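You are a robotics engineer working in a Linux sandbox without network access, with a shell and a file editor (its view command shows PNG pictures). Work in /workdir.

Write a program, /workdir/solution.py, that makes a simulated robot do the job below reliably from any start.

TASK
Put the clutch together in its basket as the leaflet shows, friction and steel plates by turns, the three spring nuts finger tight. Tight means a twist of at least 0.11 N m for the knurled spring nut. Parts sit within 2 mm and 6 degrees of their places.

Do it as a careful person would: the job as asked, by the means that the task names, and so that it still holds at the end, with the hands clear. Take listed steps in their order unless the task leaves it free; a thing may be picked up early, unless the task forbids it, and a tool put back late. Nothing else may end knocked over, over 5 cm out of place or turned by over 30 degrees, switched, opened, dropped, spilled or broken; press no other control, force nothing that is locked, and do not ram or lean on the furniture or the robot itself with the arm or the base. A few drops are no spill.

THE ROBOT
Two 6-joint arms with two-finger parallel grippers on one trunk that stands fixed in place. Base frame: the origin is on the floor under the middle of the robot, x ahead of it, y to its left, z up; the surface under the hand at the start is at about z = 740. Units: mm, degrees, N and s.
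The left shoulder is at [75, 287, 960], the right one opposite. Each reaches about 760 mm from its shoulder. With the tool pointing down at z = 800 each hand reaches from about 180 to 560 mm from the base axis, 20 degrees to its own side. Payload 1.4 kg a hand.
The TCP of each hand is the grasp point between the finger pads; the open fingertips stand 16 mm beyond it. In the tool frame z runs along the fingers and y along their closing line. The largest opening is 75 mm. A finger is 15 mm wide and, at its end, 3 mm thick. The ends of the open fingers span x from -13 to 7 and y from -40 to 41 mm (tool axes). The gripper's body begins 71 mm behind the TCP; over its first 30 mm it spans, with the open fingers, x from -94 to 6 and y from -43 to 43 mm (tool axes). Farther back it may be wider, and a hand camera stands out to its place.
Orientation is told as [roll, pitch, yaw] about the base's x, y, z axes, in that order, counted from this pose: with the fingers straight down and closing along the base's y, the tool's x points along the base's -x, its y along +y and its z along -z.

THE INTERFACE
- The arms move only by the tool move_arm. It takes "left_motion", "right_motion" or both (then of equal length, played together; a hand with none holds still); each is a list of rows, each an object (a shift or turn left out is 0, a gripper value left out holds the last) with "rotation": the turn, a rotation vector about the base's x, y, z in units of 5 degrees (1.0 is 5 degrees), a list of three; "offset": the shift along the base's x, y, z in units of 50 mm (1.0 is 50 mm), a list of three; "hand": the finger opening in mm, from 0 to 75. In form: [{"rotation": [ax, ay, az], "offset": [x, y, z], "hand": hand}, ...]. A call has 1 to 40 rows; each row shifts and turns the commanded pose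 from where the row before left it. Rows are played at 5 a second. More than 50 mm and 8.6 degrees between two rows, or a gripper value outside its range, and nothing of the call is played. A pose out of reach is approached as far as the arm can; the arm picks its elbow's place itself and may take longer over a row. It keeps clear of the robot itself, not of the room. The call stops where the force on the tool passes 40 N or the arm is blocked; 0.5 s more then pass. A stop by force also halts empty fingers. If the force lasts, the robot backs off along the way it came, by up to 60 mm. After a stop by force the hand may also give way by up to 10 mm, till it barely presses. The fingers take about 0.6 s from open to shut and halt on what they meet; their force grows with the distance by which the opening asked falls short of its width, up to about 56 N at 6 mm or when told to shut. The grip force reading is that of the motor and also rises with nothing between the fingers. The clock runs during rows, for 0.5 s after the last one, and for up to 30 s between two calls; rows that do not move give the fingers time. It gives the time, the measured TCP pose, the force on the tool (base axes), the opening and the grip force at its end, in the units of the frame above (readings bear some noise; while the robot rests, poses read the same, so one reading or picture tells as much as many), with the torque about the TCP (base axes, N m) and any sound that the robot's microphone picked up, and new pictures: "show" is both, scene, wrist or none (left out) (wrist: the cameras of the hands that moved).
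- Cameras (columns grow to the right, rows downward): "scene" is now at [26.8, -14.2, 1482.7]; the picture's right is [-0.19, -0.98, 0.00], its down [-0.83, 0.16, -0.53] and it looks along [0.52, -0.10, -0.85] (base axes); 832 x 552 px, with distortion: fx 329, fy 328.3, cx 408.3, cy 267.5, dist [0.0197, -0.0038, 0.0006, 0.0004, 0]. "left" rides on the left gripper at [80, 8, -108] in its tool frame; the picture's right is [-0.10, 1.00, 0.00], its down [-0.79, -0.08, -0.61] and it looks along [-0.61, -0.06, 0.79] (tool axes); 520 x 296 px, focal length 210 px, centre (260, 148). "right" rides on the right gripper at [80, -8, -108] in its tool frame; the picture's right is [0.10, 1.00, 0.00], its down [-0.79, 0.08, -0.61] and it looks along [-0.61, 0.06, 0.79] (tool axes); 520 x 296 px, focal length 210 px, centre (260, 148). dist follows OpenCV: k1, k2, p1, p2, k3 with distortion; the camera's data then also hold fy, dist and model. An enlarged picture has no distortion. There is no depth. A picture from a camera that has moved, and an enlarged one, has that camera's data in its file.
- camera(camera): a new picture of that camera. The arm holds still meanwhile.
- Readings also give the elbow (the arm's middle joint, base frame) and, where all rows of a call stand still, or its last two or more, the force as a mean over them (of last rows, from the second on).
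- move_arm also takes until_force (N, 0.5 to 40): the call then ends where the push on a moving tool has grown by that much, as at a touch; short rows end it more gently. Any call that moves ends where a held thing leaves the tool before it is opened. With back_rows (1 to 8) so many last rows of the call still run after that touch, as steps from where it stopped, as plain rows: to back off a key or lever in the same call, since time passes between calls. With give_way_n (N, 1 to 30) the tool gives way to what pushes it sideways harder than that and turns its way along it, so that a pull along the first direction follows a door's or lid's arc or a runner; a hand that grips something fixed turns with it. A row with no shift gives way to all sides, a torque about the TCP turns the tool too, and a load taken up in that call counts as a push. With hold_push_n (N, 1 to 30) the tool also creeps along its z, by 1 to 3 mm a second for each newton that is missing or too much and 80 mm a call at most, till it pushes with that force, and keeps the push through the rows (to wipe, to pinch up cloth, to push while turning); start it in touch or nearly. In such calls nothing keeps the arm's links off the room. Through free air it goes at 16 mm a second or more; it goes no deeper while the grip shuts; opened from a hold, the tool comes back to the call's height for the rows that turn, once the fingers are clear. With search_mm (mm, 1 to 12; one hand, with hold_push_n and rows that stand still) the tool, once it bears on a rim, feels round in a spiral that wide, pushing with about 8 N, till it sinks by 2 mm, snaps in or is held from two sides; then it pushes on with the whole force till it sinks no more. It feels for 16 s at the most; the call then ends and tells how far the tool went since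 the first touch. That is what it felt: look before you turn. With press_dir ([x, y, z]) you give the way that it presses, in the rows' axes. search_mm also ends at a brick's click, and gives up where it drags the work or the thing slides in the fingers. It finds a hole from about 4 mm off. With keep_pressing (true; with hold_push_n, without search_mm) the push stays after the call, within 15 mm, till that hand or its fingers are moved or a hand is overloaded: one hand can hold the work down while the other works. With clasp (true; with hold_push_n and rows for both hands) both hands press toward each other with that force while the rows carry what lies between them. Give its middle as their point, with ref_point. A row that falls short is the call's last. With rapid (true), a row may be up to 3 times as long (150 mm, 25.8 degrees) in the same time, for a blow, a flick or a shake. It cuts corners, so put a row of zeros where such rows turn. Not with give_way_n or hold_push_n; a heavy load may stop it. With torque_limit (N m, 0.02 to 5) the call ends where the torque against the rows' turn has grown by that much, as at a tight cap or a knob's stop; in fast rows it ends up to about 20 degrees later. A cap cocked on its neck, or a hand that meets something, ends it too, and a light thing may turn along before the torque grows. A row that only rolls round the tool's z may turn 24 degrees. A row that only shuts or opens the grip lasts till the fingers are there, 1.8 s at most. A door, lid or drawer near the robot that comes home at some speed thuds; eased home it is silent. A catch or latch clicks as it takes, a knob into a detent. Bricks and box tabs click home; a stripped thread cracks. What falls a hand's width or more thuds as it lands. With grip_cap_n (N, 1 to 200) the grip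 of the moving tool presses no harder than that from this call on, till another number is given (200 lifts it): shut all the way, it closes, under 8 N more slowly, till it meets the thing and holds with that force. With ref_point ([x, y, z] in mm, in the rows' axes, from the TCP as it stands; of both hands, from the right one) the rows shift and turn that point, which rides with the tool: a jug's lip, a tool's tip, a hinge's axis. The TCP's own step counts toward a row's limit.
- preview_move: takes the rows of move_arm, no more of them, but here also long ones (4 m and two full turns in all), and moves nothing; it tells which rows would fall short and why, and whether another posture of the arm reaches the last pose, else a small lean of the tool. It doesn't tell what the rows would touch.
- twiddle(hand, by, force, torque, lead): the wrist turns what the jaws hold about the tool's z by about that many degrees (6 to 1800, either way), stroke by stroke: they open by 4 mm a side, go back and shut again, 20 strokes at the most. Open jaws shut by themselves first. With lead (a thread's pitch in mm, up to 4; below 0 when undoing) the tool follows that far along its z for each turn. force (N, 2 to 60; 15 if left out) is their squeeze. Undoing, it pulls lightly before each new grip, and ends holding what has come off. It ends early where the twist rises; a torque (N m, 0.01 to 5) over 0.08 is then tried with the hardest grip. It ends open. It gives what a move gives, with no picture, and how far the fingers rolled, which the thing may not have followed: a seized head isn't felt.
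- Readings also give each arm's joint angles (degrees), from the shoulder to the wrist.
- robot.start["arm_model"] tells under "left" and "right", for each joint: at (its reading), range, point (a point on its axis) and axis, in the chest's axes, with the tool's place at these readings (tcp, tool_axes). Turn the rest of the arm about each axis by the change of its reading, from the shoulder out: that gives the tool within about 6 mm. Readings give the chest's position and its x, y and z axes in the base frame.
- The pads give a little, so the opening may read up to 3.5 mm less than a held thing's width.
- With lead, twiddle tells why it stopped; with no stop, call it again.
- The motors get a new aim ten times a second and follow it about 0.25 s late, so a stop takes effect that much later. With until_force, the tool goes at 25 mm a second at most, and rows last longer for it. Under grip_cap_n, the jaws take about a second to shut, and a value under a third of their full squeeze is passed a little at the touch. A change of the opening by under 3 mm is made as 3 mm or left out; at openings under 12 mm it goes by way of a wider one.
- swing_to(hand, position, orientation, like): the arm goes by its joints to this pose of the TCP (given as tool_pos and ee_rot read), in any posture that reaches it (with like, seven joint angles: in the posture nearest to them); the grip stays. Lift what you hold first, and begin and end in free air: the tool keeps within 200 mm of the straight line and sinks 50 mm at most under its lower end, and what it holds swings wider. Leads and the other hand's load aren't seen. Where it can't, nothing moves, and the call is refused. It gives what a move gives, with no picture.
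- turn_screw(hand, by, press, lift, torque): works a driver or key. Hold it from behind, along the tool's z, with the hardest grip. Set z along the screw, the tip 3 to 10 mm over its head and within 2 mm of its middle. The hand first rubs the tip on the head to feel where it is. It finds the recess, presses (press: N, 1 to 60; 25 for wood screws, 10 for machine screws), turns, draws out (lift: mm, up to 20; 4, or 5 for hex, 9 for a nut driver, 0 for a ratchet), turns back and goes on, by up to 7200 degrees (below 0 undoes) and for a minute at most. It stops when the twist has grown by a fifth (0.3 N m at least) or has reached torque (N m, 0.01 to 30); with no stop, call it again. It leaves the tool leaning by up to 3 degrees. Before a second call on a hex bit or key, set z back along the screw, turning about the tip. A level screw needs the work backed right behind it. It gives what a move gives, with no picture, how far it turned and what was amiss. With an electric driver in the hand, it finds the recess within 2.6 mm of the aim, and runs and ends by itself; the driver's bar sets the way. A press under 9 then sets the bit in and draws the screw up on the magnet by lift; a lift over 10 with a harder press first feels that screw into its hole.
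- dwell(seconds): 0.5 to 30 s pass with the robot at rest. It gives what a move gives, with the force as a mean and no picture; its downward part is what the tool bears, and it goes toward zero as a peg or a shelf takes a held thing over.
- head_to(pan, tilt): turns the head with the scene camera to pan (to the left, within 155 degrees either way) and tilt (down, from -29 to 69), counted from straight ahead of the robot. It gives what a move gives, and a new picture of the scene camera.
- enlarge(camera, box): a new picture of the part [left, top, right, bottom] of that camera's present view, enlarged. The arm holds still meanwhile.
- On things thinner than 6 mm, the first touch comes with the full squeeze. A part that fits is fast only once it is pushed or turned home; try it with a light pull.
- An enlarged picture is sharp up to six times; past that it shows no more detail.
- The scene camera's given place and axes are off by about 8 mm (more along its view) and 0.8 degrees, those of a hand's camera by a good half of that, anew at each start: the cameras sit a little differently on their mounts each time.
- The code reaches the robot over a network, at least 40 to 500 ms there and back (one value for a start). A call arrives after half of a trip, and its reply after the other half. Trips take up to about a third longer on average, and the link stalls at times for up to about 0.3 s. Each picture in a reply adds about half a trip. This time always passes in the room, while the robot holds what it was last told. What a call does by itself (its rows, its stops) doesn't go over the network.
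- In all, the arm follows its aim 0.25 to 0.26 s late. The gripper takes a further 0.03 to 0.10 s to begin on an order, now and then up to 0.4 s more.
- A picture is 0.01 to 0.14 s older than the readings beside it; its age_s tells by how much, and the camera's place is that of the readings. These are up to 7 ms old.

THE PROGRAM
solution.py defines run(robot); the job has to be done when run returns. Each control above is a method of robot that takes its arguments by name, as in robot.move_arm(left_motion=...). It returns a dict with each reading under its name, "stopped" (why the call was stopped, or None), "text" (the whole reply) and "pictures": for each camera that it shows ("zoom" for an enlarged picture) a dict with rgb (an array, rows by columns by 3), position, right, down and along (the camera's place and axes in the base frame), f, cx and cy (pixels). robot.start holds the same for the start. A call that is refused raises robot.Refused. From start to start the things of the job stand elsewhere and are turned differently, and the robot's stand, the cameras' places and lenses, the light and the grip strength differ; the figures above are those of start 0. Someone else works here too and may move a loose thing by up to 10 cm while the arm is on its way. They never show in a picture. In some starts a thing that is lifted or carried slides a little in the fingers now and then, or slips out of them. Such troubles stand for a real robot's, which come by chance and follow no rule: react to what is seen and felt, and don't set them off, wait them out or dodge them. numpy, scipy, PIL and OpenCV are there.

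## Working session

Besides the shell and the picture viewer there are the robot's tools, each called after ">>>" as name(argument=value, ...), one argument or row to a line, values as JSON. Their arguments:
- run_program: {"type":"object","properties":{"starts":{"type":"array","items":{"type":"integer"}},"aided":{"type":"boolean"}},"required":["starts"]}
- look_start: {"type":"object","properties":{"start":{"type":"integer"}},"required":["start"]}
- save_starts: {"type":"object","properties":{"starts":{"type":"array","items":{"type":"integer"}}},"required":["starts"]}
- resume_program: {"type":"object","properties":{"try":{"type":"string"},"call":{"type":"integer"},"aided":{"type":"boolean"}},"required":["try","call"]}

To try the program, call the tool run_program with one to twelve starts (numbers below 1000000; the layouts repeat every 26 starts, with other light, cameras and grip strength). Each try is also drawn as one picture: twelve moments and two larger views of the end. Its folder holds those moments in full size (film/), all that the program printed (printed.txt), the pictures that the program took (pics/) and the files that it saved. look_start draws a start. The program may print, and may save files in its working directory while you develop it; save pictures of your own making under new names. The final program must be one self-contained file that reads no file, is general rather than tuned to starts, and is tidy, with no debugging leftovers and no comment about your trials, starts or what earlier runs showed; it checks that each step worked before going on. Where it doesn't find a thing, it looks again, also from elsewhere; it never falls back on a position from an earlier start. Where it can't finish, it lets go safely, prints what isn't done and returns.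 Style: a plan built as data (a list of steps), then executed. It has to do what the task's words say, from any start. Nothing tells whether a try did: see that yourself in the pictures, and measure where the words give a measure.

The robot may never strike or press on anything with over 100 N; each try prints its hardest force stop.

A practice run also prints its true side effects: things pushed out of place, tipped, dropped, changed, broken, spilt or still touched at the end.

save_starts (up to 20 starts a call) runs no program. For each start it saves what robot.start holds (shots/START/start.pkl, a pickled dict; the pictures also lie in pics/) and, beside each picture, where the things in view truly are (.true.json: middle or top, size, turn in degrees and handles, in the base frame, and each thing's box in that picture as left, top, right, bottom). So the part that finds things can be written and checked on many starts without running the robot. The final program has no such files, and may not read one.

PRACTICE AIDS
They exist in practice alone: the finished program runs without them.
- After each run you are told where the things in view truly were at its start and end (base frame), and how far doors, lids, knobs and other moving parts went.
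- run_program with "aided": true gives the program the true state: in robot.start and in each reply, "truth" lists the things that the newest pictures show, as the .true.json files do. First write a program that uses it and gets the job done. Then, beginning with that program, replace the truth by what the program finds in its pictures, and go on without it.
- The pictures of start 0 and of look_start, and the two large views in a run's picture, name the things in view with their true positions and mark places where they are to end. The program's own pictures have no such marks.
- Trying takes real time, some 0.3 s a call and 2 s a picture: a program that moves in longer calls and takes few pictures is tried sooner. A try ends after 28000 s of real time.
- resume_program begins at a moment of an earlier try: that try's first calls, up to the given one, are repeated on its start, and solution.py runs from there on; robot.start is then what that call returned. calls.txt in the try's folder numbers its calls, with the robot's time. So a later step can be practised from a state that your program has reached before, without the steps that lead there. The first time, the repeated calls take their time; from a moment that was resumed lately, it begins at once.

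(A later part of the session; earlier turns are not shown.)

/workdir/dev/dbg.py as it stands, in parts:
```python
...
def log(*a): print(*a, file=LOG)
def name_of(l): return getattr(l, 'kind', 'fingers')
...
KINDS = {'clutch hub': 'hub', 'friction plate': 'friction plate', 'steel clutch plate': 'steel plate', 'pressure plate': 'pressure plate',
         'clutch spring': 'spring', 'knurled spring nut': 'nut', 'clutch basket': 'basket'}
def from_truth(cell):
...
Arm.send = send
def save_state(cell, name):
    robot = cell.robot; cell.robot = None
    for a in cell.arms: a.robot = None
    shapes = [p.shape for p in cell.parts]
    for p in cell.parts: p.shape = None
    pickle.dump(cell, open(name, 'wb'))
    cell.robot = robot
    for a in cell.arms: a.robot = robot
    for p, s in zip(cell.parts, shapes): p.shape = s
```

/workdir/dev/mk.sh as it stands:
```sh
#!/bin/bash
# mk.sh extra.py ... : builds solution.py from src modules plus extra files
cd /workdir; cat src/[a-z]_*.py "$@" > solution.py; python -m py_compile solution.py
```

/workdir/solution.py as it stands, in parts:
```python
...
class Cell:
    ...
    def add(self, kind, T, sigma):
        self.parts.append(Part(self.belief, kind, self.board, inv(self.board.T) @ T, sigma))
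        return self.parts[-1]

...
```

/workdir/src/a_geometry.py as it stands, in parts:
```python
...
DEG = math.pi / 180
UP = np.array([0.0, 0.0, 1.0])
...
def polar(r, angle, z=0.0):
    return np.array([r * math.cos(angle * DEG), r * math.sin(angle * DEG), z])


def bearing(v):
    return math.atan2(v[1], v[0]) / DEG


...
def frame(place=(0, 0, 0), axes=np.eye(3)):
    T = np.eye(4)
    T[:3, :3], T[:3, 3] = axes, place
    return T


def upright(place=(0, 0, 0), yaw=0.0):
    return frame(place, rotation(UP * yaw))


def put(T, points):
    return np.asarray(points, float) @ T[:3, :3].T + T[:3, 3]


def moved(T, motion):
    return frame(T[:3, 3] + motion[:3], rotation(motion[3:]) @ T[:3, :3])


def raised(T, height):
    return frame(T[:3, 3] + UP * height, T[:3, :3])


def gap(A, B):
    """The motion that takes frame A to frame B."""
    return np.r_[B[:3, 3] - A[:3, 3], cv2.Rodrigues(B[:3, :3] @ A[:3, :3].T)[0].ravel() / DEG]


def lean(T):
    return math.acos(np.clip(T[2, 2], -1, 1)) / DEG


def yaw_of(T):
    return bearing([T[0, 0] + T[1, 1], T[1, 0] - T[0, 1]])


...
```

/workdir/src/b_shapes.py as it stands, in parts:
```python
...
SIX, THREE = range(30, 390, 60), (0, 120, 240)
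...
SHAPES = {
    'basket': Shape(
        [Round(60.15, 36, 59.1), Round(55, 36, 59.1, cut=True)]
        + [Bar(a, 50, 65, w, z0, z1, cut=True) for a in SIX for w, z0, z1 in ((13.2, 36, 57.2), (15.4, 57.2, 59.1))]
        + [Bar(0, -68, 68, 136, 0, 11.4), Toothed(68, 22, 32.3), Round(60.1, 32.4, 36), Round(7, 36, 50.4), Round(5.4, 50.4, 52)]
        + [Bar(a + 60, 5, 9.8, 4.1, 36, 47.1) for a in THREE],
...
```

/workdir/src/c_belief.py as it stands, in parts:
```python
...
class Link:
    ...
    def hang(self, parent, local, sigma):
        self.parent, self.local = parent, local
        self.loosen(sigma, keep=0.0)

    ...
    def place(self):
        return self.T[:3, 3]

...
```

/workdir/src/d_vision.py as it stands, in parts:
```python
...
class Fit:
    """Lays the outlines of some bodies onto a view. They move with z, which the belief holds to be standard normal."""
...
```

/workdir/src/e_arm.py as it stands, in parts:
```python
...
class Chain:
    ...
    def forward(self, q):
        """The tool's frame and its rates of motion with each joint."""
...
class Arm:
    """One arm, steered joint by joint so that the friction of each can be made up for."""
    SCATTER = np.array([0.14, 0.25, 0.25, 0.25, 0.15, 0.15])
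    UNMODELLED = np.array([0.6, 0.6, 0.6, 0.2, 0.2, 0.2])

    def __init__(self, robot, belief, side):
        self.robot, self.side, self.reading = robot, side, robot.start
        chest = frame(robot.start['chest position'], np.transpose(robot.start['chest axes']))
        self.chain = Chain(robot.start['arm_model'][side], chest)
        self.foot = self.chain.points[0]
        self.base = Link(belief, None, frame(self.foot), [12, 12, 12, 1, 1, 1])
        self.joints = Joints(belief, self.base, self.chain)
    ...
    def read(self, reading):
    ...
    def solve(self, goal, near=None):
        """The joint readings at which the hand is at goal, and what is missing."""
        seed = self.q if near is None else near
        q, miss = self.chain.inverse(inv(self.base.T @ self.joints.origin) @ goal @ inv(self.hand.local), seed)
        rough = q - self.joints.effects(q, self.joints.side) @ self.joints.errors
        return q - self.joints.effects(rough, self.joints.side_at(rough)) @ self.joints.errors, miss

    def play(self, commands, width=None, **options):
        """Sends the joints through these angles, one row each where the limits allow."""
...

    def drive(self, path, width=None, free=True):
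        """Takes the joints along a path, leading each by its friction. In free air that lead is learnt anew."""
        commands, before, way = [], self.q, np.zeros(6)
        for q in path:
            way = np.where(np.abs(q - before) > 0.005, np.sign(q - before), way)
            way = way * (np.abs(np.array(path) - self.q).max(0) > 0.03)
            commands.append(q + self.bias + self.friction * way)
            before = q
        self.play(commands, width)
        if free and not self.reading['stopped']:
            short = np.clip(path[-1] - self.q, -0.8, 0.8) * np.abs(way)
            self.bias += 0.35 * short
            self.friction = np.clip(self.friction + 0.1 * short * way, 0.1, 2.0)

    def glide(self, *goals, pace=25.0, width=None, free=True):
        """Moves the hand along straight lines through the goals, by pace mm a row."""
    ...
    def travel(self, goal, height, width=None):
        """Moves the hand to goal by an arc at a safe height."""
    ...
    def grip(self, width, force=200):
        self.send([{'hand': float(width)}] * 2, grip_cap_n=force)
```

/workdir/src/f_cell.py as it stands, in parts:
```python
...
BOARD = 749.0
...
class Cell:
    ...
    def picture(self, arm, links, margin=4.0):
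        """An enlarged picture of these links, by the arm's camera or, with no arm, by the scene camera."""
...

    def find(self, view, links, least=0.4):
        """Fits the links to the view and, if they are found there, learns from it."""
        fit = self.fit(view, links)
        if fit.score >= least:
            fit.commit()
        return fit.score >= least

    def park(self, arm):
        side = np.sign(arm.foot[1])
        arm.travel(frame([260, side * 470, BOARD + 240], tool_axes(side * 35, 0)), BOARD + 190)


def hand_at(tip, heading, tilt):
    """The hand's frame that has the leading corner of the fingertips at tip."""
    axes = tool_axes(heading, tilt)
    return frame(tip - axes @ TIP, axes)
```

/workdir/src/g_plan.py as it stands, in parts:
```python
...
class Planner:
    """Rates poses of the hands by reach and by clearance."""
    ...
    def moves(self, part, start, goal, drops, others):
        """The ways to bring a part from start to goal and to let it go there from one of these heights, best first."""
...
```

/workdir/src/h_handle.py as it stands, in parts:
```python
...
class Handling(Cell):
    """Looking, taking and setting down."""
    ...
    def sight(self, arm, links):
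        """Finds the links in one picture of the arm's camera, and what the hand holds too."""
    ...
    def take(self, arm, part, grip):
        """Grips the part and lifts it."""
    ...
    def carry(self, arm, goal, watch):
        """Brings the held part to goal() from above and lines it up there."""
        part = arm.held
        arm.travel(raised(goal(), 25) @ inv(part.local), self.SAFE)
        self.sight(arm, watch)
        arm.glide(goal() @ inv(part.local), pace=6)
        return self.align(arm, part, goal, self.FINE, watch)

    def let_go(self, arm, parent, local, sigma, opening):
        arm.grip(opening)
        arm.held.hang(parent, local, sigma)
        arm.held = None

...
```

```bash
cd /workdir; grep '^fit' runs/012_start0/log.txt | cut -c1-110 | sed -n '14,75p'; cat dev/mont.py
```

```text
fit 14 0.67 z 0.4 0.1s nut 0.67 n127 [ 0.79  0.   -0.06  0.   -0.01  0.  ]
fit 15 0.74 z 2.4 0.1s fingers 0.74 n154 [ 3.1   3.11  9.66 -0.25  0.07  0.1 ]
fit 16 0.41 z 1.6 0.2s basket 0.41 n360 [-17.99  28.59   8.6   -5.05  -2.18  -1.12]
fit 17 0.51 z 1.9 0.1s basket 0.51 n313 [ 0.76 -0.76 -4.99  0.17  0.43 -0.35]
fit 18 0.51 z 0.5 0.1s basket 0.51 n293 [ 0.47  0.13 -0.89 -0.03  0.09  0.23]
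fit 19 0.76 z 0.8 0.1s fingers 0.76 n154 [ 0.19  3.02 -0.55  0.07 -0.15  0.12]
fit 20 0.50 z 0.9 0.2s basket 0.50 n371 [ 4.75  7.77  3.62 -2.09  0.1   1.82]
fit 21 0.53 z 1.0 0.1s basket 0.53 n312 [ 0.49  1.66  0.64  0.03 -0.28  0.01]
fit 22 0.54 z 1.2 0.1s basket 0.54 n280 [ 1.43  1.33 -1.66  0.34 -0.25  0.32]
fit 23 0.40 z 2.0 0.1s hub 0.40 n317 [ 4.74 -0.38 -2.09  0.22  0.36  0.21]
fit 24 0.40 z 1.2 0.1s hub 0.40 n319 [ 4.75 -0.39 -2.11  0.27  0.38  0.2 ]
fit 25 0.39 z 0.9 0.1s hub 0.39 n315 [ 1.19  0.1  -0.34  0.03  0.08  0.05]
fit 26 0.39 z 0.4 0.1s hub 0.39 n315 [ 1.19  0.11 -0.36  0.03  0.08  0.04]
fit 27 0.40 z 1.2 0.1s hub 0.40 n321 [ 3.71  0.24 -0.96  0.13  0.13  0.26]
fit 28 0.38 z 0.6 0.1s hub 0.38 n319 [ 0.64  0.16  0.59 -0.06  0.01  0.05]
fit 29 0.38 z 0.3 0.1s hub 0.38 n319 [ 0.64  0.16  0.6  -0.07  0.01  0.05]
fit 30 0.39 z 0.9 0.1s hub 0.39 n329 [ 2.59  0.14 -0.03  0.09 -0.08  0.11]
fit 31 0.39 z 0.6 0.1s hub 0.39 n329 [ 2.6   0.14 -0.03  0.09 -0.08  0.11]
fit 32 0.54 z 0.7 0.1s friction plate 0.54 n346 [ 1.09 -0.76 -0.46  0.16  0.08  0.01]
fit 33 0.53 z 1.2 0.1s friction plate 0.53 n312 [ 1.48  0.28  0.06  0.06  0.   -0.06]
fit 34 0.51 z 0.8 0.1s friction plate 0.51 n316 [ 0.01  0.61 -0.09 -0.02  0.03  0.02]
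fit 35 0.50 z 0.7 0.1s friction plate 0.50 n300 [ 0.26 -0.31  0.34  0.01  0.03 -0.08]
fit 36 0.57 z 0.7 0.1s friction plate 0.57 n288 [-0.31  0.05  0.59  0.02 -0.54  0.18]
fit 37 0.52 z 0.7 0.0s friction plate 0.52 n288 [-0.09 -0.07 -0.01  0.03 -0.04  0.09]
fit 38 0.42 z 4.6 0.1s basket 0.42 n229 [ 5.6   7.8   2.88 -0.21  0.09  0.4 ]
fit 39 0.51 z 0.8 0.0s friction plate 0.51 n290 [-0.08 -0.04  0.13  0.06 -0.03  0.03]
fit 40 0.43 z 2.0 0.1s basket 0.43 n213 [-0.09 -0.77  1.65  0.   -0.21 -0.12]
fit 41 0.53 z 0.5 0.0s friction plate 0.53 n290 [-0.02  0.03  0.08 -0.11 -0.01  0.02]
fit 42 0.44 z 0.6 0.1s basket 0.44 n229 [ 0.1   0.04 -0.16  0.15 -0.13  0.02]
fit 43 0.52 z 0.4 0.0s friction plate 0.52 n291 [-0.02 -0.04  0.06 -0.01 -0.09 -0.  ]
fit 44 0.45 z 1.0 0.0s basket 0.45 n208 [ 0.11 -0.59  0.33  0.05  0.07 -0.1 ]
fit 45 0.53 z 0.2 0.1s friction plate 0.53 n272 [0.05 0.08 0.04 0.07 0.11 0.08]
fit 46 0.47 z 0.6 0.1s basket 0.47 n226 [ 0.67 -0.32  0.73  0.11  0.06  0.1 ]
fit 47 0.64 z 0.8 0.0s basket 0.64 n293 [-0.02  0.   -0.16 -0.03  0.05 -0.02]
fit 48 0.62 z 2.2 0.1s friction plate 0.62 n339 [-0.98 -5.91 -9.96 -1.83 -0.45  0.52]
fit 49 0.54 z 2.2 0.1s basket 0.52 n234 [-0.69  2.24 -0.89 -0.03 -0.09  0.13] friction plate 0.55 n323 [-0.21 
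fit 50 0.53 z 1.9 0.1s basket 0.51 n233 [ 0.16 -2.27  0.05  0.25  0.02  0.02] friction plate 0.55 n274 [ 0.21 
fit 51 0.53 z 1.2 0.1s basket 0.51 n234 [-0.1   0.68 -0.45 -0.   -0.03  0.01] friction plate 0.55 n279 [-0.04 
fit 52 0.66 z 0.4 0.0s basket 0.66 n293 [-0.01 -0.01 -0.06 -0.02  0.    0.02]
fit 53 0.65 z 1.3 0.1s friction plate 0.65 n196 [ 0.26  4.76  7.5  -0.39  0.06 -0.05]
fit 54 0.67 z 1.5 0.1s steel plate 0.67 n290 [-2.72  2.43 -0.78 -0.14  0.07 -0.51]
fit 55 0.58 z 0.9 0.1s steel plate 0.58 n270 [-0.59 -0.39 -0.76  0.23 -0.03  0.04]
fit 56 0.55 z 0.9 0.1s steel plate 0.55 n197 [-0.58 -0.08 -0.31 -0.09  0.03 -0.03]
fit 57 0.58 z 0.8 0.1s steel plate 0.58 n204 [-0.38  0.36  0.14  0.01  0.07 -0.07]
fit 58 0.62 z 0.3 0.1s steel plate 0.62 n252 [ 0.09  0.07  0.24 -0.02  0.29 -0.01]
fit 59 0.20 z 1.3 0.0s steel plate 0.20 n233 [-0.08  0.03 -0.06  0.01  0.07 -0.42]
fit 60 0.34 z 1.4 0.1s steel plate 0.34 n194 [-0.46 -0.76  1.13  4.15  0.34 -5.34]
fit 61 0.09 z 4.1 0.1s steel plate 0.09 n297 [6.8  7.15 3.88 2.06 1.29 2.61]
fit 62 0.09 z 3.6 0.1s steel plate 0.09 n281 [13.76  5.92  0.84  1.    2.02  1.63]
fit 63 0.63 z 0.8 0.1s steel plate 0.63 n290 [-1.79 -0.44 -0.46  0.1  -0.01 -0.29]
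fit 64 0.63 z 0.8 0.1s steel plate 0.63 n278 [ 0.26 -0.45 -0.8   0.1   0.1  -0.1 ]
fit 65 0.63 z 0.6 0.1s steel plate 0.63 n275 [ 0.12  0.35 -0.15  0.03  0.03  0.06]
fit 66 0.57 z 0.6 0.1s steel plate 0.57 n250 [-0.39 -0.17  0.15 -0.03 -0.04  0.  ]
fit 67 0.57 z 0.6 0.1s steel plate 0.57 n252 [ 0.06  0.44 -0.05  0.    0.02  0.03]
fit 68 0.56 z 0.2 0.1s steel plate 0.56 n252 [ 0.03  0.07  0.05 -0.06  0.56 -0.02]
fit 69 0.17 z 1.0 0.0s steel plate 0.17 n236 [-0.02 -0.04 -0.02  0.04  0.05 -0.35]
fit 70 0.31 z 2.0 0.1s steel plate 0.31 n192 [ 0.25 -2.63 -0.14  4.34  0.04 -8.14]
fit 71 0.58 z 3.6 0.1s friction plate 0.58 n342 [-0.24  8.43  3.06 -0.2   0.   -0.19]
fit 72 0.56 z 2.1 0.1s friction plate 0.56 n319 [ 1.14 -2.04  0.4   0.41  0.    0.01]
fit 73 0.56 z 1.3 0.1s friction plate 0.56 n316 [ 0.33  0.52 -0.13 -0.01  0.23 -0.06]
fit 74 0.54 z 1.4 0.1s friction plate 0.54 n301 [ 0.41 -0.82  0.64  0.06 -0.02  0.08]
fit 75 0.54 z 0.6 0.1s friction plate 0.54 n303 [ 0.16  0.2  -0.4   0.09  0.03  0.06]
import sys
from PIL import Image
def mont(files,cols,out='/workdir/pics/a.png',scale=1,rot=False):
    ims=[Image.open(f).convert('RGB') if isinstance(f,str) else Image.fromarray(f) for f in files]
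    if rot: ims=[m.rotate(180) for m in ims]
    ims=[m.resize((int(m.width*scale),int(m.height*scale)),Image.LANCZOS) for m in ims]
    w=max(m.width for m in ims);h=max(m.height for m in ims)
    W=Image.new('RGB',(w*cols,h*((len(ims)+cols-1)//cols)))
    for i,m in enumerate(ims): W.paste(m,((i%cols)*w,(i//cols)*h))
    W.save(out)
if __name__=='__main__':
    a=sys.argv; mont(a[4:],int(a[1]),scale=float(a[2]),rot=a[3]=='r')
```

```bash
cd /workdir/runs/012_start0; python ../../dev/mont.py 2 0.8 n f023.jpg f058.jpg f059.jpg f060.jpg f069.jpg f070.jpg
```

```text
(no output)
```

View /workdir/pics/a.png

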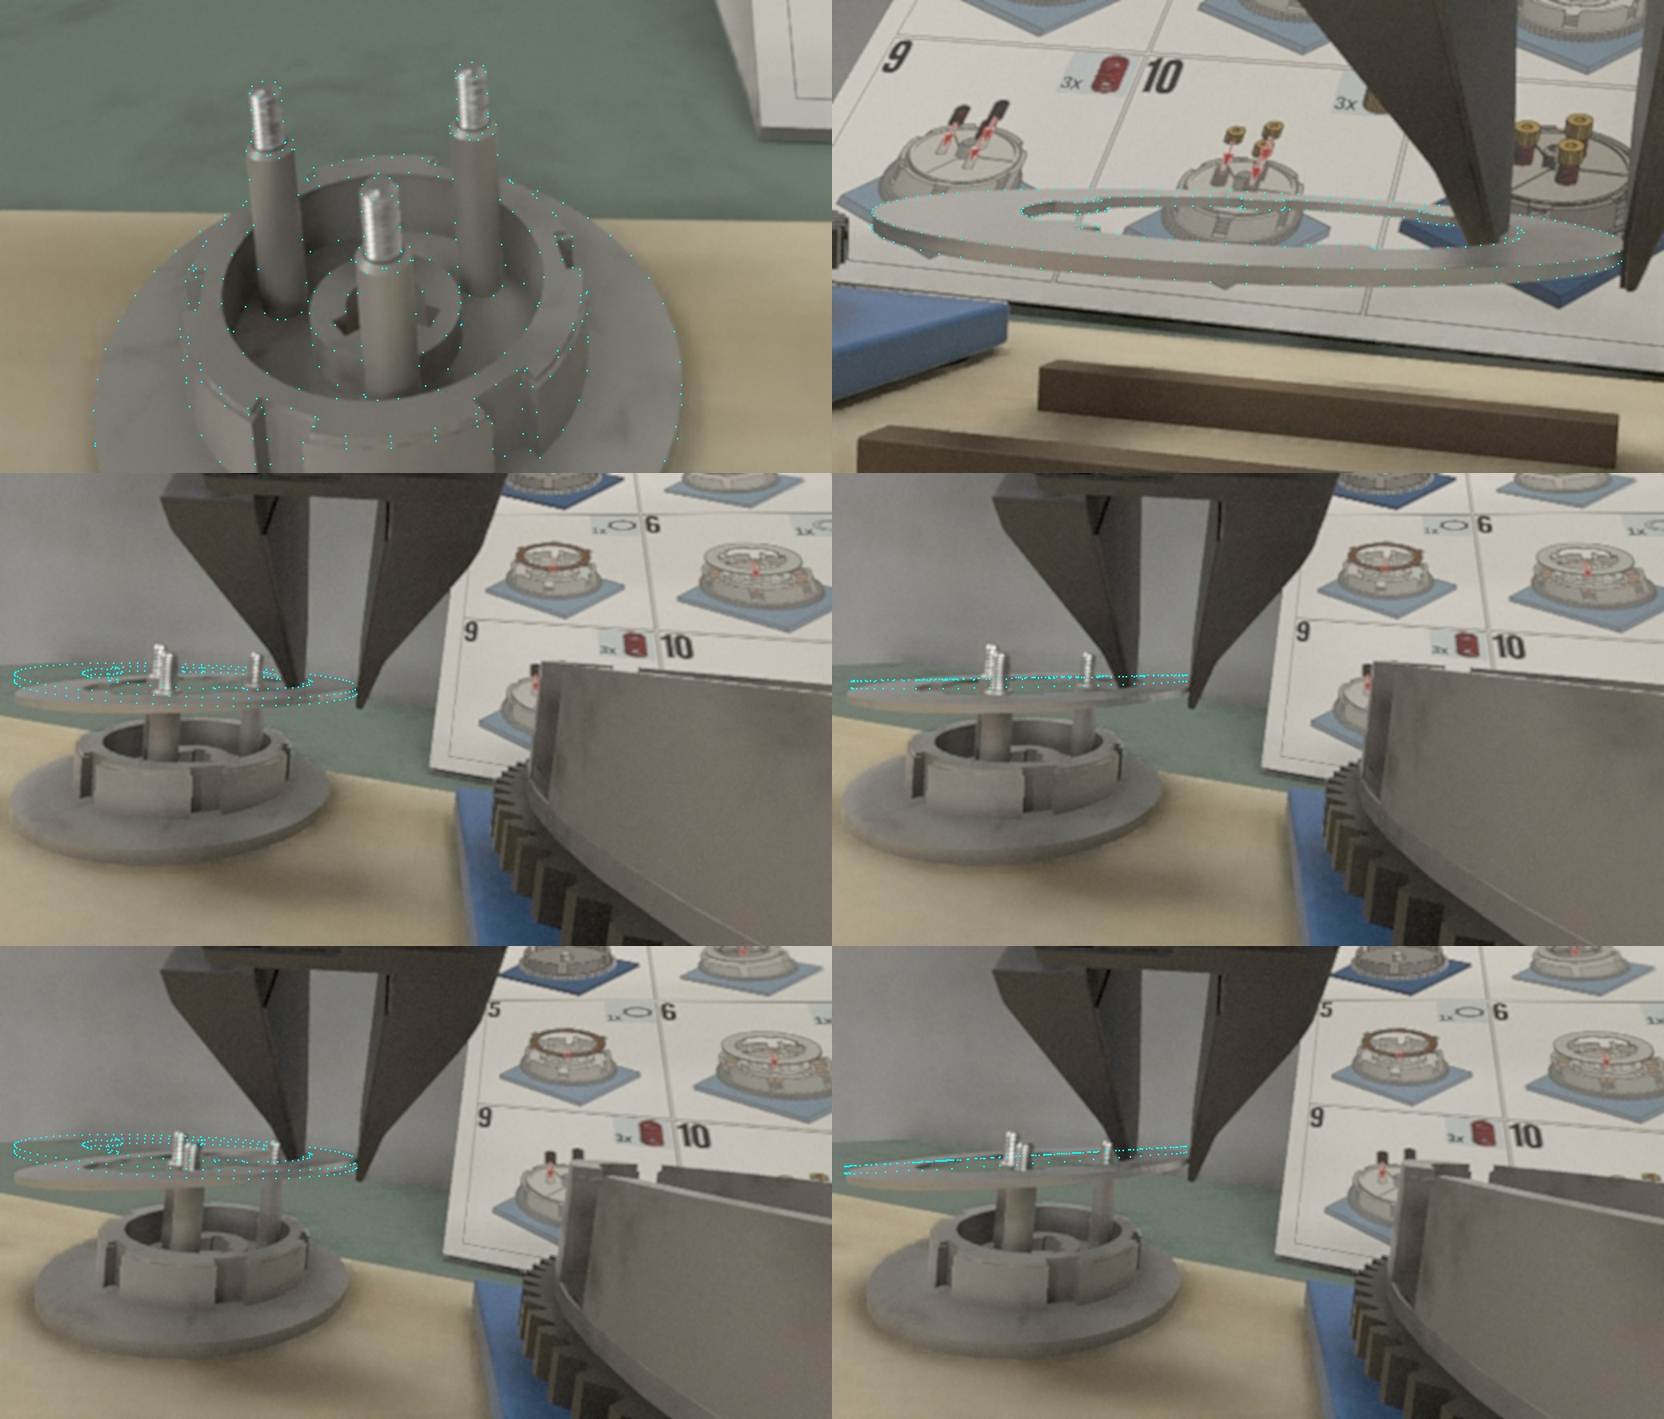

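```bash
cd /workdir; python - <<'E'
import re
p='src/e_arm.py'; s=open(p).read()
s=s.replace('''    def drive(self, path, width=None, free=True):
        """Takes the joints along a path, leading each by its friction. In free air that lead is learnt anew."""
        commands, before, way = [], self.q, np.zeros(6)
        for q in path:
            way = np.where(np.abs(q - before) > 0.005, np.sign(q - before), way)
            way = way * (np.abs(np.array(path) - self.q).max(0) > 0.03)
            commands.append(q + self.bias + self.friction * way)
            before = q
        self.play(commands, width)''','''    def lead_for(self, force):
        """How far each joint has to be led for the hand to push with this force."""
        return self.chain.forward(self.q)[1][:3].T @ force / DEG ** 2 / self.STIFFNESS

    def drive(self, path, width=None, free=True, push=np.zeros(3)):
        """Takes the joints along a path, leading each by its friction. In free air that lead is learnt anew."""
        commands, before, way = [], self.q, np.zeros(6)
        for q in path:
            way = np.where(np.abs(q - before) > 0.005, np.sign(q - before), way)
            way = way * (np.abs(np.array(path) - self.q).max(0) > 0.03)
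            commands.append(q + self.bias + self.friction * way + self.lead_for(push))
            before = q
        self.play(commands, width)''')
s=s.replace('''    UNMODELLED =''','''    STIFFNESS = np.array([80e3, 80e3, 80e3, 10e3, 10e3, 10e3])
    UNMODELLED =''')
open(p,'w').write(s)
p='src/f_cell.py'; s=open(p).read()
s=s.replace('least=0.4','least=0.3')
open(p,'w').write(s)
E
cat >> dev/dbg.py <<'E'
def load_state(robot, name):
    cell = pickle.load(open(name, 'rb'))
    cell.robot = robot
    for a in cell.arms: a.robot = robot
    for p in cell.parts: p.shape = SHAPES[p.kind]
    return cell
FITS = []
_search = Fit.search
def search(self):
    r = _search(self)
    if RECORD: FITS.append(dict(jpg=cv2.imencode('.png', self.view.rgb)[1], f=self.view.f, centre=self.view.centre, kinds=[name_of(l) for l in self.links], widths=[getattr(l.shape, 'width', 0) for l in self.links], start=self.start, basis=self.basis, z=self.z, count=self.count, score=r))
    return r
Fit.search = search
RECORD = True
def tr(robot, k): return [t for t in robot.camera(camera='scene').get('truth', []) if KINDS.get(t['name']) == k]
def prelude(robot):
    cell = Handling(robot)
    for a in cell.arms: cell.park(a)
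    from_truth(cell)
    basket = [p for p in cell.parts if p.kind == 'basket'][0]
    cell.find(cell.picture(None, [basket]), [basket])
    for p in cell.parts:
        if p.kind not in ('basket', 'rails'): cell.find(cell.picture(None, [p]), [p])
    for a in cell.arms:
        cell.find(cell.picture(a, [a.hand]), [a.hand])
        for back, up, tilt, off in ((130, 110, 15, 0), (60, 70, 35, 25), (40, 50, 45, -25)):
            h = bearing(basket.place - a.foot) + off
            a.travel(hand_at(basket.place + polar(-back, h, 59 + up), h, tilt), BOARD + 170)
            cell.sight(a, [basket])
        cell.park(a)
    return cell, basket
def mark(cell, name):
    cell.robot.dwell(seconds=0.5); save_state(cell, name + '.pkl'); log('MARK', name, cell.robot.dwell(seconds=0.51)['clock'])
E
cat > dev/x4.py <<'E'
def run(robot):
    cell, basket = prelude(robot); L, R = cell.arms
    # stiffness
    spot = basket.place + [-150, 20, 0]
    rec = []
    h = bearing(spot - L.foot)
    L.travel(hand_at(spot + UP * 20, h, 40), BOARD + 160, 0)
    L.glide(hand_at(spot + UP * -2, h, 40), pace=5, free=False)
    q0 = L.q.copy()
    for F in [(0, 0, -f) for f in (2, 4, 6, 8, 10, 12, 10, 8)] + [(2, 0, -10), (-2, 0, -10), (0, 2, -10), (0, -2, -10), (0, 0, -10), (0, 0, -4), (0, 0, 0)]:
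        c = q0 + L.bias + L.lead_for(np.array(F, float))
        L.play([c, c, c, c])
        r = L.reading; J = L.chain.forward(L.q)[1]
        tau = J[:3].T @ r['left_contact_force'] / DEG / 1000 + J[3:].T @ r['left_moment']
        log('press', F, 'dq', L.q - q0, 'lead', c - L.q, 'F', r['left_contact_force'], r['left_moment'], 'tau', tau)
    L.glide(raised(L.hand.T, 60)); cell.park(L)
    hub = [p for p in cell.parts if p.kind == 'hub'][0]
    seat = frame([0, 0, 36])
    m = Planner(cell).moves(hub, hub.T, basket.T @ seat, (0,), [(o.shape, o.T) for o in cell.parts if o is not hub])[0]
    arm = m.arm; seat = seat @ upright(yaw=m.turn)
    cell.take(arm, hub, m.grip)
    log('aligned', cell.carry(arm, lambda: raised(basket.T @ seat, 26), [basket]))
    arm.glide(basket.T @ seat @ inv(hub.local), pace=3, free=False)
    cell.let_go(arm, basket, seat, [.7, .7, 5, 3, 3, 2], m.grip.width + 6)
    arm.glide(raised(arm.hand.T, 45), pace=8)
    cell.sight(arm, [basket, hub]); log(hub.local, tr(robot, 'hub'))
    cell.park(arm)
    mark(cell, 'hub')
    pl = Planner(cell)
    nut, seat, m = min([(p, s, m) for p in cell.parts if p.kind == 'nut' for s in [frame(polar(22.5, a, 48)) for a in THREE] for m in pl.moves(p, p.T, hub.T @ s, (0,), [(o.shape, o.T) for o in cell.parts if o is not p])[:1]], key=lambda x: x[2].cost)
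    arm = m.arm; seat = seat @ upright(yaw=m.turn)
    log('nut', arm.side, m.cost, 180 - lean(m.grip.frame), (hub.T @ seat)[:3, 3])
    cell.take(arm, nut, m.grip)
    log('in hand', gap(inv(m.grip.frame), nut.local), arm.width)
    log('aligned', cell.carry(arm, lambda: raised(hub.T @ seat, 5), [basket, hub]), gap(hub.T @ seat, nut.T), tr(robot, 'nut'))
    cell.seat = seat
    mark(cell, 'nut')
    pickle.dump(FITS, open('fits.pkl', 'wb'))
E
dev/mk.sh dev/dbg.py dev/x4.py
```

```text
(no output)
```

>>> run_program(
  starts=[4],
  aided=true,
)

```text
start 4: the program crashed; ended at 121 s after 95 calls; force stops 0; side effects: none; picture: runs/014_start4/film.png
truly, at the start (base frame, mm): clutch hub middle [580.0, 55.0, 775.0], turned -90.0 degrees; friction plate middle [580.0, 205.0, 760.0], turned -90.0 degrees; steel clutch plate middle [580.0, -255.0, 759.0], turned -90.0 degrees; friction plate middle [415.0, 205.0, 760.0], turned -90.0 degrees; steel clutch plate middle [580.0, -405.0, 759.0], turned -90.0 degrees; friction plate middle [415.0, 55.0, 760.0], turned -90.0 degrees; pressure plate middle [382.0, -440.0, 759.0], turned -172.0 degrees; clutch spring middle [450.0, -190.0, 759.0], turned -90.0 degrees; clutch spring middle [488.0, -225.0, 759.0], turned -79.0 degrees; clutch spring middle [453.0, -277.0, 759.0], turned 37.0 degrees; knurled spring nut middle [428.0, -152.0, 755.0], turned -176.0 degrees; knurled spring nut middle [411.0, -255.0, 755.0], turned 87.0 degrees; knurled spring nut middle [343.0, -313.0, 755.0], turned 14.0 degrees; clutch parts board middle [495.0, -100.0, 749.0], turned -90.0 degrees; clutch basket middle [565.0, -100.0, 778.0], turned -90.0 degrees
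truly, at the end (base frame, mm): clutch hub middle [565.0, -100.0, 811.0], turned -90.0 degrees; friction plate middle [580.0, 205.0, 760.0], turned -90.0 degrees; steel clutch plate middle [580.0, -255.0, 759.0], turned -90.0 degrees; friction plate middle [415.0, 205.0, 760.0], turned -90.0 degrees; steel clutch plate middle [580.0, -405.0, 759.0], turned -90.0 degrees; friction plate middle [415.0, 55.0, 760.0], turned -90.0 degrees; pressure plate middle [382.0, -440.0, 759.0], turned -172.0 degrees; clutch spring middle [450.0, -190.0, 759.0], turned -90.0 degrees; clutch spring middle [488.0, -225.0, 759.0], turned -79.0 degrees; clutch spring middle [453.0, -277.0, 759.0], turned 37.0 degrees; knurled spring nut middle [428.0, -152.0, 755.0], turned -176.0 degrees; knurled spring nut middle [411.0, -255.0, 755.0], turned 87.0 degrees; knurled spring nut middle [343.0, -313.0, 755.0], turned 14.0 degrees
Traceback (most recent call last):
  File "solution.py", line 1135, in run
    mark(cell, 'hub')
    ~~~~^^^^^^^^^^^^^
  File "solution.py", line 1107, in mark
    cell.robot.dwell(seconds=0.5); save_state(cell, name + '.pkl'); log('MARK', name, cell.robot.dwell(seconds=0.51)['clock'])
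                                   ~~~~~~~~~~^^^^^^^^^^^^^^^^^^^^^
  File "solution.py", line 1071, in save_state
    pickle.dump(cell, open(name, 'wb'))
    ~~~~~~~~~~~^^^^^^^^^^^^^^^^^^^^^^^^
_pickle.PicklingError: Can't pickle <class '<run_path>.Handling'>: import of module '<run_path>' failed
```

```bash
cd /workdir; grep -v '^fit' runs/014_start4/log.txt | grep -v trim | cut -c1-260; tail -3 runs/014_start4/calls.txt | cut -c1-200
```

```text
press (0, 0, -2) dq [-0.11 -0.02 -0.06  0.18  0.03 -0.08] lead [-0.04  0.72  0.41  1.28 -0.09 -0.15] F [0.3, -0.2, 2.2] [0.1, -0.02, 0.05] tau [-0.09 -1.1  -0.76 -0.29  0.11 -0.02]
press (0, 0, -4) dq [-0.18  0.03 -0.08  0.25 -0.06 -0.06] lead [ 0.03  1.38  0.88  2.66  0.   -0.17] F [1.7, -2.4, 3.7] [0.02, 0.08, -0.03] tau [ 0.22 -2.33 -2.19 -1.01 -0.12  0.03]
press (0, 0, -6) dq [-0.12  0.08 -0.01  0.24 -0.09 -0.09] lead [-0.03  2.06  1.26  4.1   0.05 -0.15] F [-1.3, 0.7, 5.2] [-0.08, -0.09, -0.03] tau [ 0.28 -2.44 -1.21 -0.48 -0.1  -0.01]
press (0, 0, -8) dq [-0.11  0.13 -0.04  0.31 -0.08 -0.07] lead [-0.05  2.71  1.73  5.45  0.05 -0.17] F [-0.3, -0.5, 7.0] [0.0, 0.0, 0.04] tau [ 0.25 -3.52 -2.25 -0.91 -0.07  0.06]
press (0, 0, -10) dq [-0.16  0.17 -0.01  0.33 -0.05 -0.04] lead [ 0.01  3.38  2.14  6.84  0.03 -0.21] F [-0.3, 0.7, 9.4] [0.0, -0.01, 0.05] tau [-0.18 -4.55 -2.66 -1.03  0.07  0.03]
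press (0, 0, -12) dq [-0.08  0.23 -0.05  0.62 -0.07 -0.05] lead [-0.07  4.03  2.63  7.96  0.06 -0.21] F [-1.4, 1.1, 11.1] [-0.11, -0.04, -0.01] tau [ 0.16 -5.28 -2.88 -1.11 -0.1   0.04]
press (0, 0, -10) dq [-0.2   0.18 -0.08  0.5  -0.17 -0.07] lead [ 0.05  3.37  2.2   6.58  0.16 -0.19] F [-0.6, 0.7, 8.6] [-0.08, -0.07, 0.04] tau [-0.06 -4.21 -2.43 -0.98  0.02  0.03]
press (0, 0, -8) dq [-0.16  0.11  0.01  0.28 -0.11 -0.12] lead [ 0.01  2.73  1.67  5.42  0.09 -0.13] F [-0.5, 0.6, 7.0] [-0.06, -0.04, 0.02] tau [-0.04 -3.41 -1.96 -0.78  0.    0.02]
press (2, 0, -10) dq [-0.26  0.16  0.06  0.19  0.09 -0.12] lead [-0.44  3.21  1.71  5.35  1.3  -0.51] F [-0.6, -1.7, 9.0] [0.06, 0.0, 0.04] tau [ 0.79 -4.6  -3.08 -1.26 -0.21  0.08]
press (-2, 0, -10) dq [ 0.1   0.15  0.03  0.51 -0.31  0.01] lead [ 0.29  3.59  2.47  8.3  -1.13  0.11] F [1.1, -1.8, 10.3] [-0.03, -0.13, 0.04] tau [ 0.17 -5.63 -4.1  -1.82  0.    0.01]
press (0, 2, -10) dq [-0.24  0.17  0.04  0.59  0.1  -0.09] lead [-0.41  3.58  2.49  8.3   1.19 -0.51] F [1.6, -4.0, 10.2] [0.09, 0.03, 0.05] tau [ 0.75 -5.75 -4.61 -2.02 -0.2   0.09]
press (0, -2, -10) dq [ 0.12  0.14  0.    0.25 -0.19  0.02] lead [ 0.23  3.19  1.72  5.06 -1.14  0.08] F [-1.1, 2.4, 9.5] [-0.15, -0.05, -0.03] tau [-0.38 -4.39 -2.15 -0.8   0.05 -0.01]
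press (0, 0, -10) dq [-0.14  0.15  0.03  0.31 -0.1  -0.1 ] lead [-0.01  3.4   2.1   6.86  0.1  -0.16] F [-1.6, 0.0, 9.4] [0.11, 0.02, 0.05] tau [ 0.56 -4.37 -2.42 -0.85 -0.13  0.05]
press (0, 0, -4) dq [-0.02  0.03 -0.07  0.24  0.02 -0.09] lead [-0.13  1.38  0.87  2.63 -0.06 -0.14] F [-1.0, 1.9, 5.0] [-0.08, 0.0, -0.03] tau [-0.25 -2.16 -0.84 -0.25  0.03 -0.01]
press (0, 0, 0) dq [-0.17 -0.06 -0.   -0.04  0.06 -0.05] lead [ 0.01  0.04 -0.09  0.06 -0.13 -0.17] F [-0.8, 1.0, 0.1] [-0.01, -0.01, 0.01] tau [-0.06  0.18  0.44  0.24  0.02  0.  ]
aligned True
[[ 1.   -0.   -0.   -0.12]
 [ 0.    1.   -0.    0.34]
 [ 0.    0.    1.   36.4 ]
 [ 0.    0.    0.    1.  ]] [{'name': 'clutch hub', 'centre': [565.0, -100.0, 811.0], 'size': [106.0, 106.0, 51.0], 'yaw': -90.0, 'tilt': 0, 'foot_top_z': [785.0, 836.0]}]
93 115.1 s camera
94 120.1 s move_arm
95 121.2 s dwell
```

```bash
cd /workdir; python - <<'E'
p='dev/dbg.py'; s=open(p).read()
s=s.replace("def save_state(cell, name):\n","""def register():
    import sys, types
    m = types.ModuleType('sol'); m.__dict__.update(globals()); sys.modules['sol'] = m
    for c in globals().values():
        if isinstance(c, type) and c.__module__ == __name__: c.__module__ = 'sol'
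def save_state(cell, name):
    register()
""")
s=s.replace("    cell = pickle.load(open(name, 'rb'))\n","    register(); cell = pickle.load(open(name, 'rb'))\n")
open(p,'w').write(s)
p='dev/x4.py'; s=open(p).read()
a=s.index("    # stiffness"); b=s.index("    hub = [p")
open(p,'w').write(s[:a]+s[b:])
E
dev/mk.sh dev/dbg.py dev/x4.py; mkdir -p /tmp/t && cd /tmp/t && python - <<'E'
import runpy,pickle
g=runpy.run_path('/workdir/solution.py')
class F: start=pickle.load(open('/workdir/shots/4/start.pkl','rb'))
c=g['Handling'](F()); c.add('hub',g['upright']([500,0,749]),[1]*6)
g['save_state'](c,'s.pkl'); c=g['load_state'](F(),'s.pkl'); print(c.parts[0].T, c.arms[0].hand.T)
E
```

```text
[[  1.   0.   0. 500.]
 [  0.   1.   0.   0.]
 [  0.   0.   1. 749.]
 [  0.   0.   0.   1.]] [[ -1.     0.01   0.01 273.16]
 [  0.01   1.    -0.02  -0.17]
 [ -0.01  -0.02  -1.   981.7 ]
 [  0.     0.     0.     1.  ]]
```

>>> run_program(
  starts=[4],
  aided=true,
)

```text
start 4: the program ran to its end; ended at 120 s after 106 calls; force stops 0; side effects: cl nut2 is still touched; picture: runs/015_start4/film.png
truly, at the start (base frame, mm): clutch hub middle [580.0, 55.0, 775.0], turned -90.0 degrees; friction plate middle [580.0, 205.0, 760.0], turned -90.0 degrees; steel clutch plate middle [580.0, -255.0, 759.0], turned -90.0 degrees; friction plate middle [415.0, 205.0, 760.0], turned -90.0 degrees; steel clutch plate middle [580.0, -405.0, 759.0], turned -90.0 degrees; friction plate middle [415.0, 55.0, 760.0], turned -90.0 degrees; pressure plate middle [382.0, -440.0, 759.0], turned -172.0 degrees; clutch spring middle [450.0, -190.0, 759.0], turned -90.0 degrees; clutch spring middle [488.0, -225.0, 759.0], turned -79.0 degrees; clutch spring middle [453.0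, -277.0, 759.0], turned 37.0 degrees; knurled spring nut middle [428.0, -152.0, 755.0], turned -176.0 degrees; knurled spring nut middle [411.0, -255.0, 755.0], turned 87.0 degrees; knurled spring nut middle [343.0, -313.0, 755.0], turned 14.0 degrees; clutch parts board middle [495.0, -100.0, 749.0], turned -90.0 degrees; clutch basket middle [565.0, -100.0, 778.0], turned -90.0 degrees
truly, at the end (base frame, mm): clutch hub middle [565.0, -101.0, 811.0], turned -90.0 degrees; friction plate middle [580.0, 205.0, 760.0], turned -90.0 degrees; steel clutch plate middle [580.0, -255.0, 759.0], turned -90.0 degrees; friction plate middle [415.0, 205.0, 760.0], turned -90.0 degrees; steel clutch plate middle [580.0, -405.0, 759.0], turned -90.0 degrees; friction plate middle [415.0, 55.0, 760.0], turned -90.0 degrees; pressure plate middle [382.0, -440.0, 759.0], turned -172.0 degrees; clutch spring middle [450.0, -190.0, 759.0], turned -90.0 degrees; clutch spring middle [488.0, -225.0, 759.0], turned -79.0 degrees; clutch spring middle [453.0, -277.0, 759.0], turned 37.0 degrees; knurled spring nut middle [428.0, -152.0, 755.0], turned -176.0 degrees; knurled spring nut middle [411.0, -255.0, 755.0], turned 87.0 degrees; knurled spring nut middle [554.0, -120.0, 846.0], turned 60.0 degrees; clutch basket middle [565.0, -100.0, 778.0], turned -90.0 degrees; clutch parts board middle [495.0, -100.0, 749.0], turned -90.0 degrees; leaflet middle [805.0, -345.0, 873.0], turned -89.0 degrees
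```

```bash
cd /workdir/runs/015_start4; cut -c1-200 log.txt | sed -n '/MARK hub/,$p'; tail -3 calls.txt; ls f0*.jpg | tail -9 | xargs python ../../dev/mont.py 3 0.6 n
```

```text
MARK hub 91.3
nut right 0.4413648607699638 28.0 [ 553.67 -120.04  833.26]
fit 40 0.49 z 1.8 0.1s nut 0.49 n128 [-0.86  2.49 -3.5   0.05 -0.15 -0.14]
fit 41 0.47 z 0.8 0.1s nut 0.47 n127 [-0.91  0.64 -0.21 -0.1  -0.03 -0.11]
fit 42 0.48 z 0.7 0.1s nut 0.48 n127 [-0.05  0.1  -0.43 -0.04 -0.07 -0.15]
fit 43 0.53 z 0.4 0.1s nut 0.53 n127 [ 0.12 -0.05 -0.29  0.01  0.05  0.1 ]
fit 44 0.64 z 0.6 0.1s nut 0.64 n86 [-0.19  0.27 -0.21 -0.36 -0.44 -0.97]
in hand [ 0.24 -0.16 -0.77  0.68  0.03 -0.5 ] 16.4
fit 45 0.72 z 0.4 0.0s nut 0.72 n86 [-0.02  0.01  0.15  0.04  0.02  0.03]
fit 46 0.59 z 0.7 0.1s basket 0.57 n365 [ 0.51 -0.01  0.32 -0.11  0.1  -0.05] hub 0.62 n258 [ 0.44  0.01  0.3  -0.09  0.12  0.03]
fit 47 0.71 z 0.4 0.0s nut 0.71 n87 [ 0.02 -0.06  0.02  0.08  0.03  0.07]
fit 48 0.57 z 0.7 0.1s basket 0.56 n264 [ 0.45 -0.28  0.15  0.03  0.02  0.  ] hub 0.58 n222 [ 0.43 -0.27  0.08  0.05  0.07  0.06]
fit 49 0.73 z 0.3 0.0s nut 0.73 n86 [ 0.02 -0.04  0.02  0.09  0.02  0.03]
fit 50 0.56 z 0.6 0.1s basket 0.56 n270 [-0.12  0.25 -0.12 -0.05 -0.03 -0.04] hub 0.57 n226 [-0.11  0.24 -0.2  -0.05  0.01 -0.03]
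aligned True [ 0.54  0.47  6.03  0.23 -0.25  0.05] [{'name': 'knurled spring nut', 'centre': [428.0, -152.0, 755.0], 'size': [18.0, 18.0, 13.0], 'yaw': -176.0, 'tilt': 0, 'foot_top_z': [749.0, 762.0]}
MARK nut 120.1
104 117.9 s camera
105 119.0 s dwell
106 120.1 s dwell
```

View /workdir/pics/a.png

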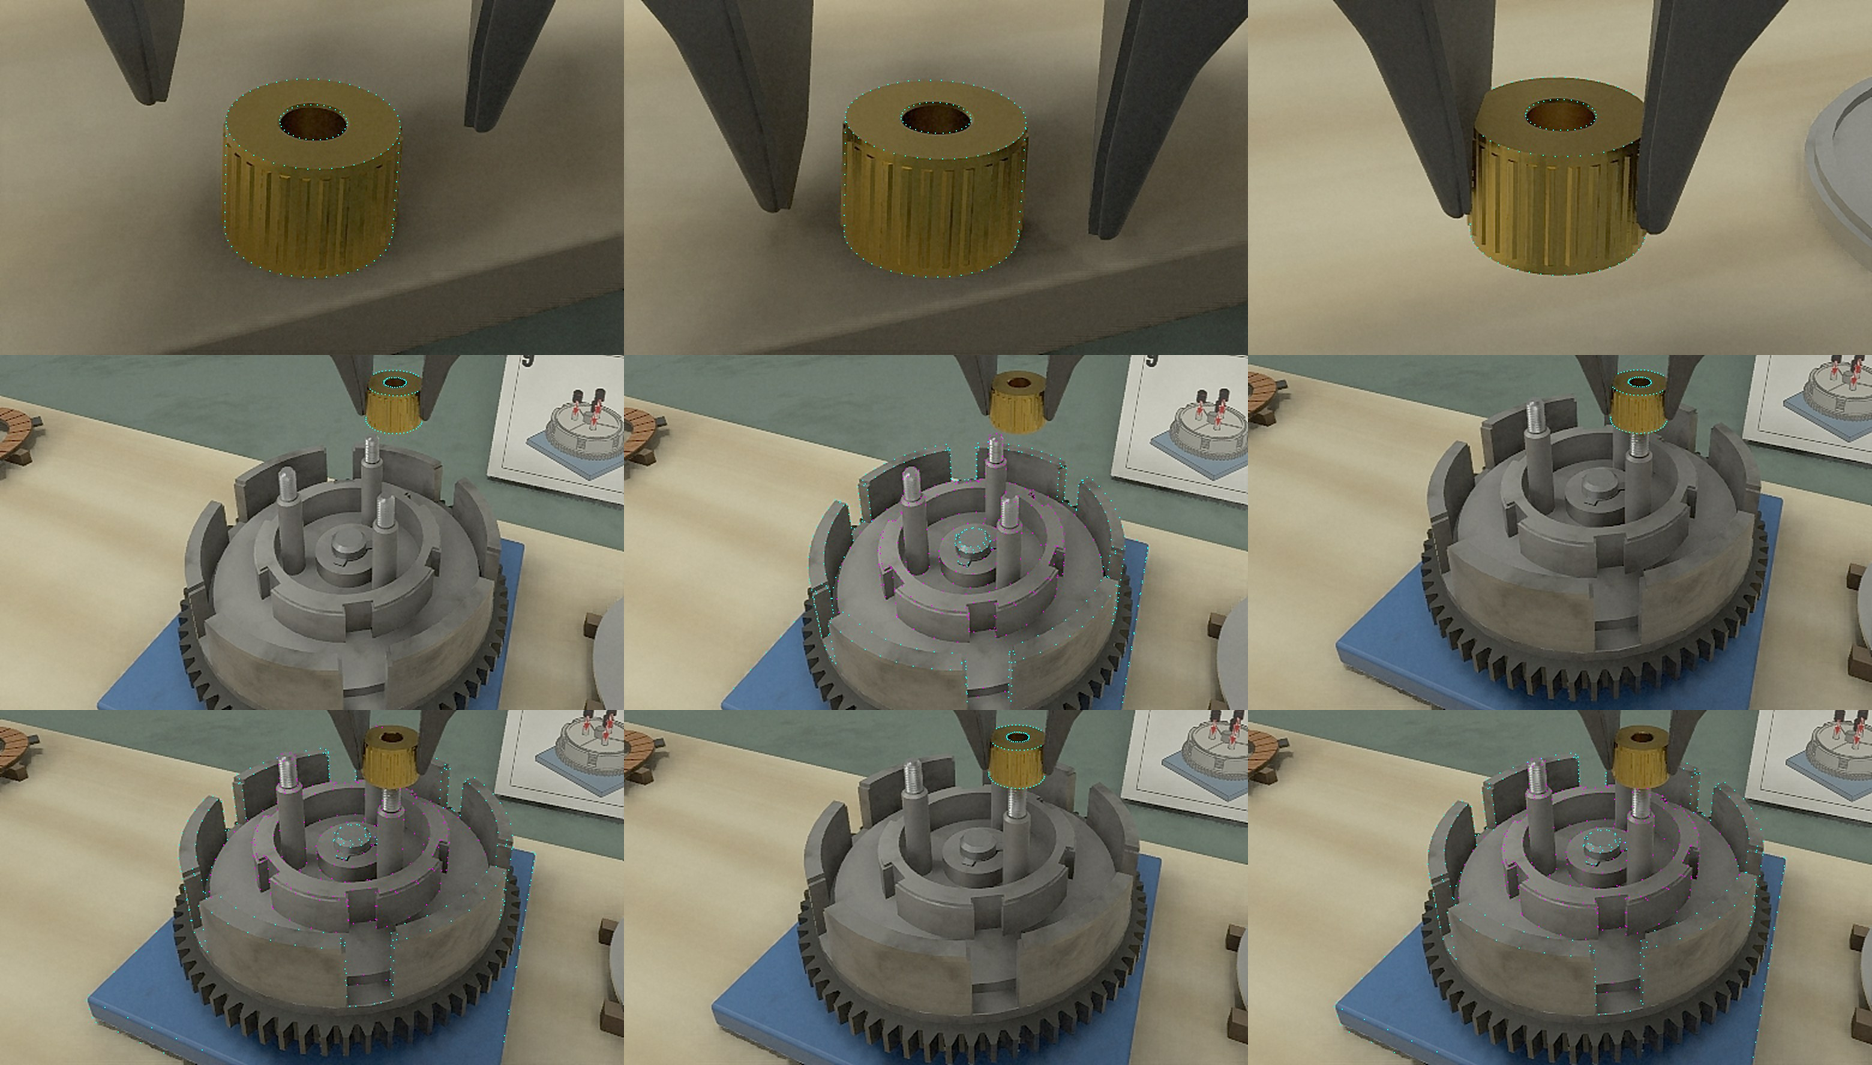

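```bash
cd /workdir; cat > dev/x5.py <<'E'
def run(robot):
    cell = load_state(robot, '/workdir/runs/015_start4/nut.pkl'); L, R = cell.arms; arm = R
    nut = arm.held; basket, hub = [[p for p in cell.parts if p.kind == k][0] for k in ('basket', 'hub')]
    axis = lambda: put(hub.T, cell.seat[:3, 3])
    def look(tag):
        try: cell.sight(arm, [basket, hub] + [nut] * (arm.held is None))
        except Mishap as e: log(e)
        t = [t for t in robot.camera(camera='right')['truth'] if 'nut' in t['name'] and t['centre'][2] > 790 or 'hub' in t['name']]
        log('LOOK', tag, (inv(hub.T) @ nut.T)[:3, 3] - cell.seat[:3, 3] * [1, 1, 0], 'lean %.1f' % lean(nut.T), 'hand', arm.hand.place - axis(), '%.1f' % bearing(arm.hand.T[:3, 1]), [(a['centre'], a['yaw'], a['tilt']) for a in t], arm.reading['right_contact_force'], arm.reading['right_moment'], arm.width)
    def path_of(goals):
        path = [arm.q]
        for g in goals: path.append(arm.solve(g, path[-1])[0])
        return path[1:]
    T = hub.T @ cell.seat @ inv(nut.local)
    arm.drive(path_of([raised(T, z) for z in (5, 4, 3, 2, 1, 0, 0, 0)]), free=False, push=-UP * 1.0)
    look('down')
    arm.drive(path_of([moved(T, np.r_[polar(1.5, 60 * i), 0, 0, 0]) for i in range(12)] + [T]), free=False, push=-UP * 2.5)
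    look('wiggle')
    grip = inv(nut.local)
    def at(a): return upright([*axis()[:2], nut.place[2]], yaw0 + a) @ grip
    yaw0 = yaw_of(nut.T)
    arm.drive(path_of([at(a) for a in np.linspace(0, -35, 7)]), free=False, push=-UP * 2.5)
    look('first')
    for k in range(8):
        local = inv(hub.T) @ nut.T
        arm.drive([arm.q], free=False)
        cell.let_go(arm, hub, local, [.5, .5, 1, 2, 2, 0], 28)
        look('open')
        arm.drive(path_of([at(a) for a in np.linspace(-35, 35, 12)]))
        look('back')
        arm.grip(0, 20)
        arm.drive(path_of([at(a) for a in np.linspace(35, -35, 14)]), free=False, push=-UP * 1.5)
        nut.hang(arm.hand, inv(grip), [1.5, 1, 1.5, 3, 3, 3]); arm.held = nut
        look('turned')
E
dev/mk.sh dev/dbg.py dev/x5.py
```

```text
(no output)
```

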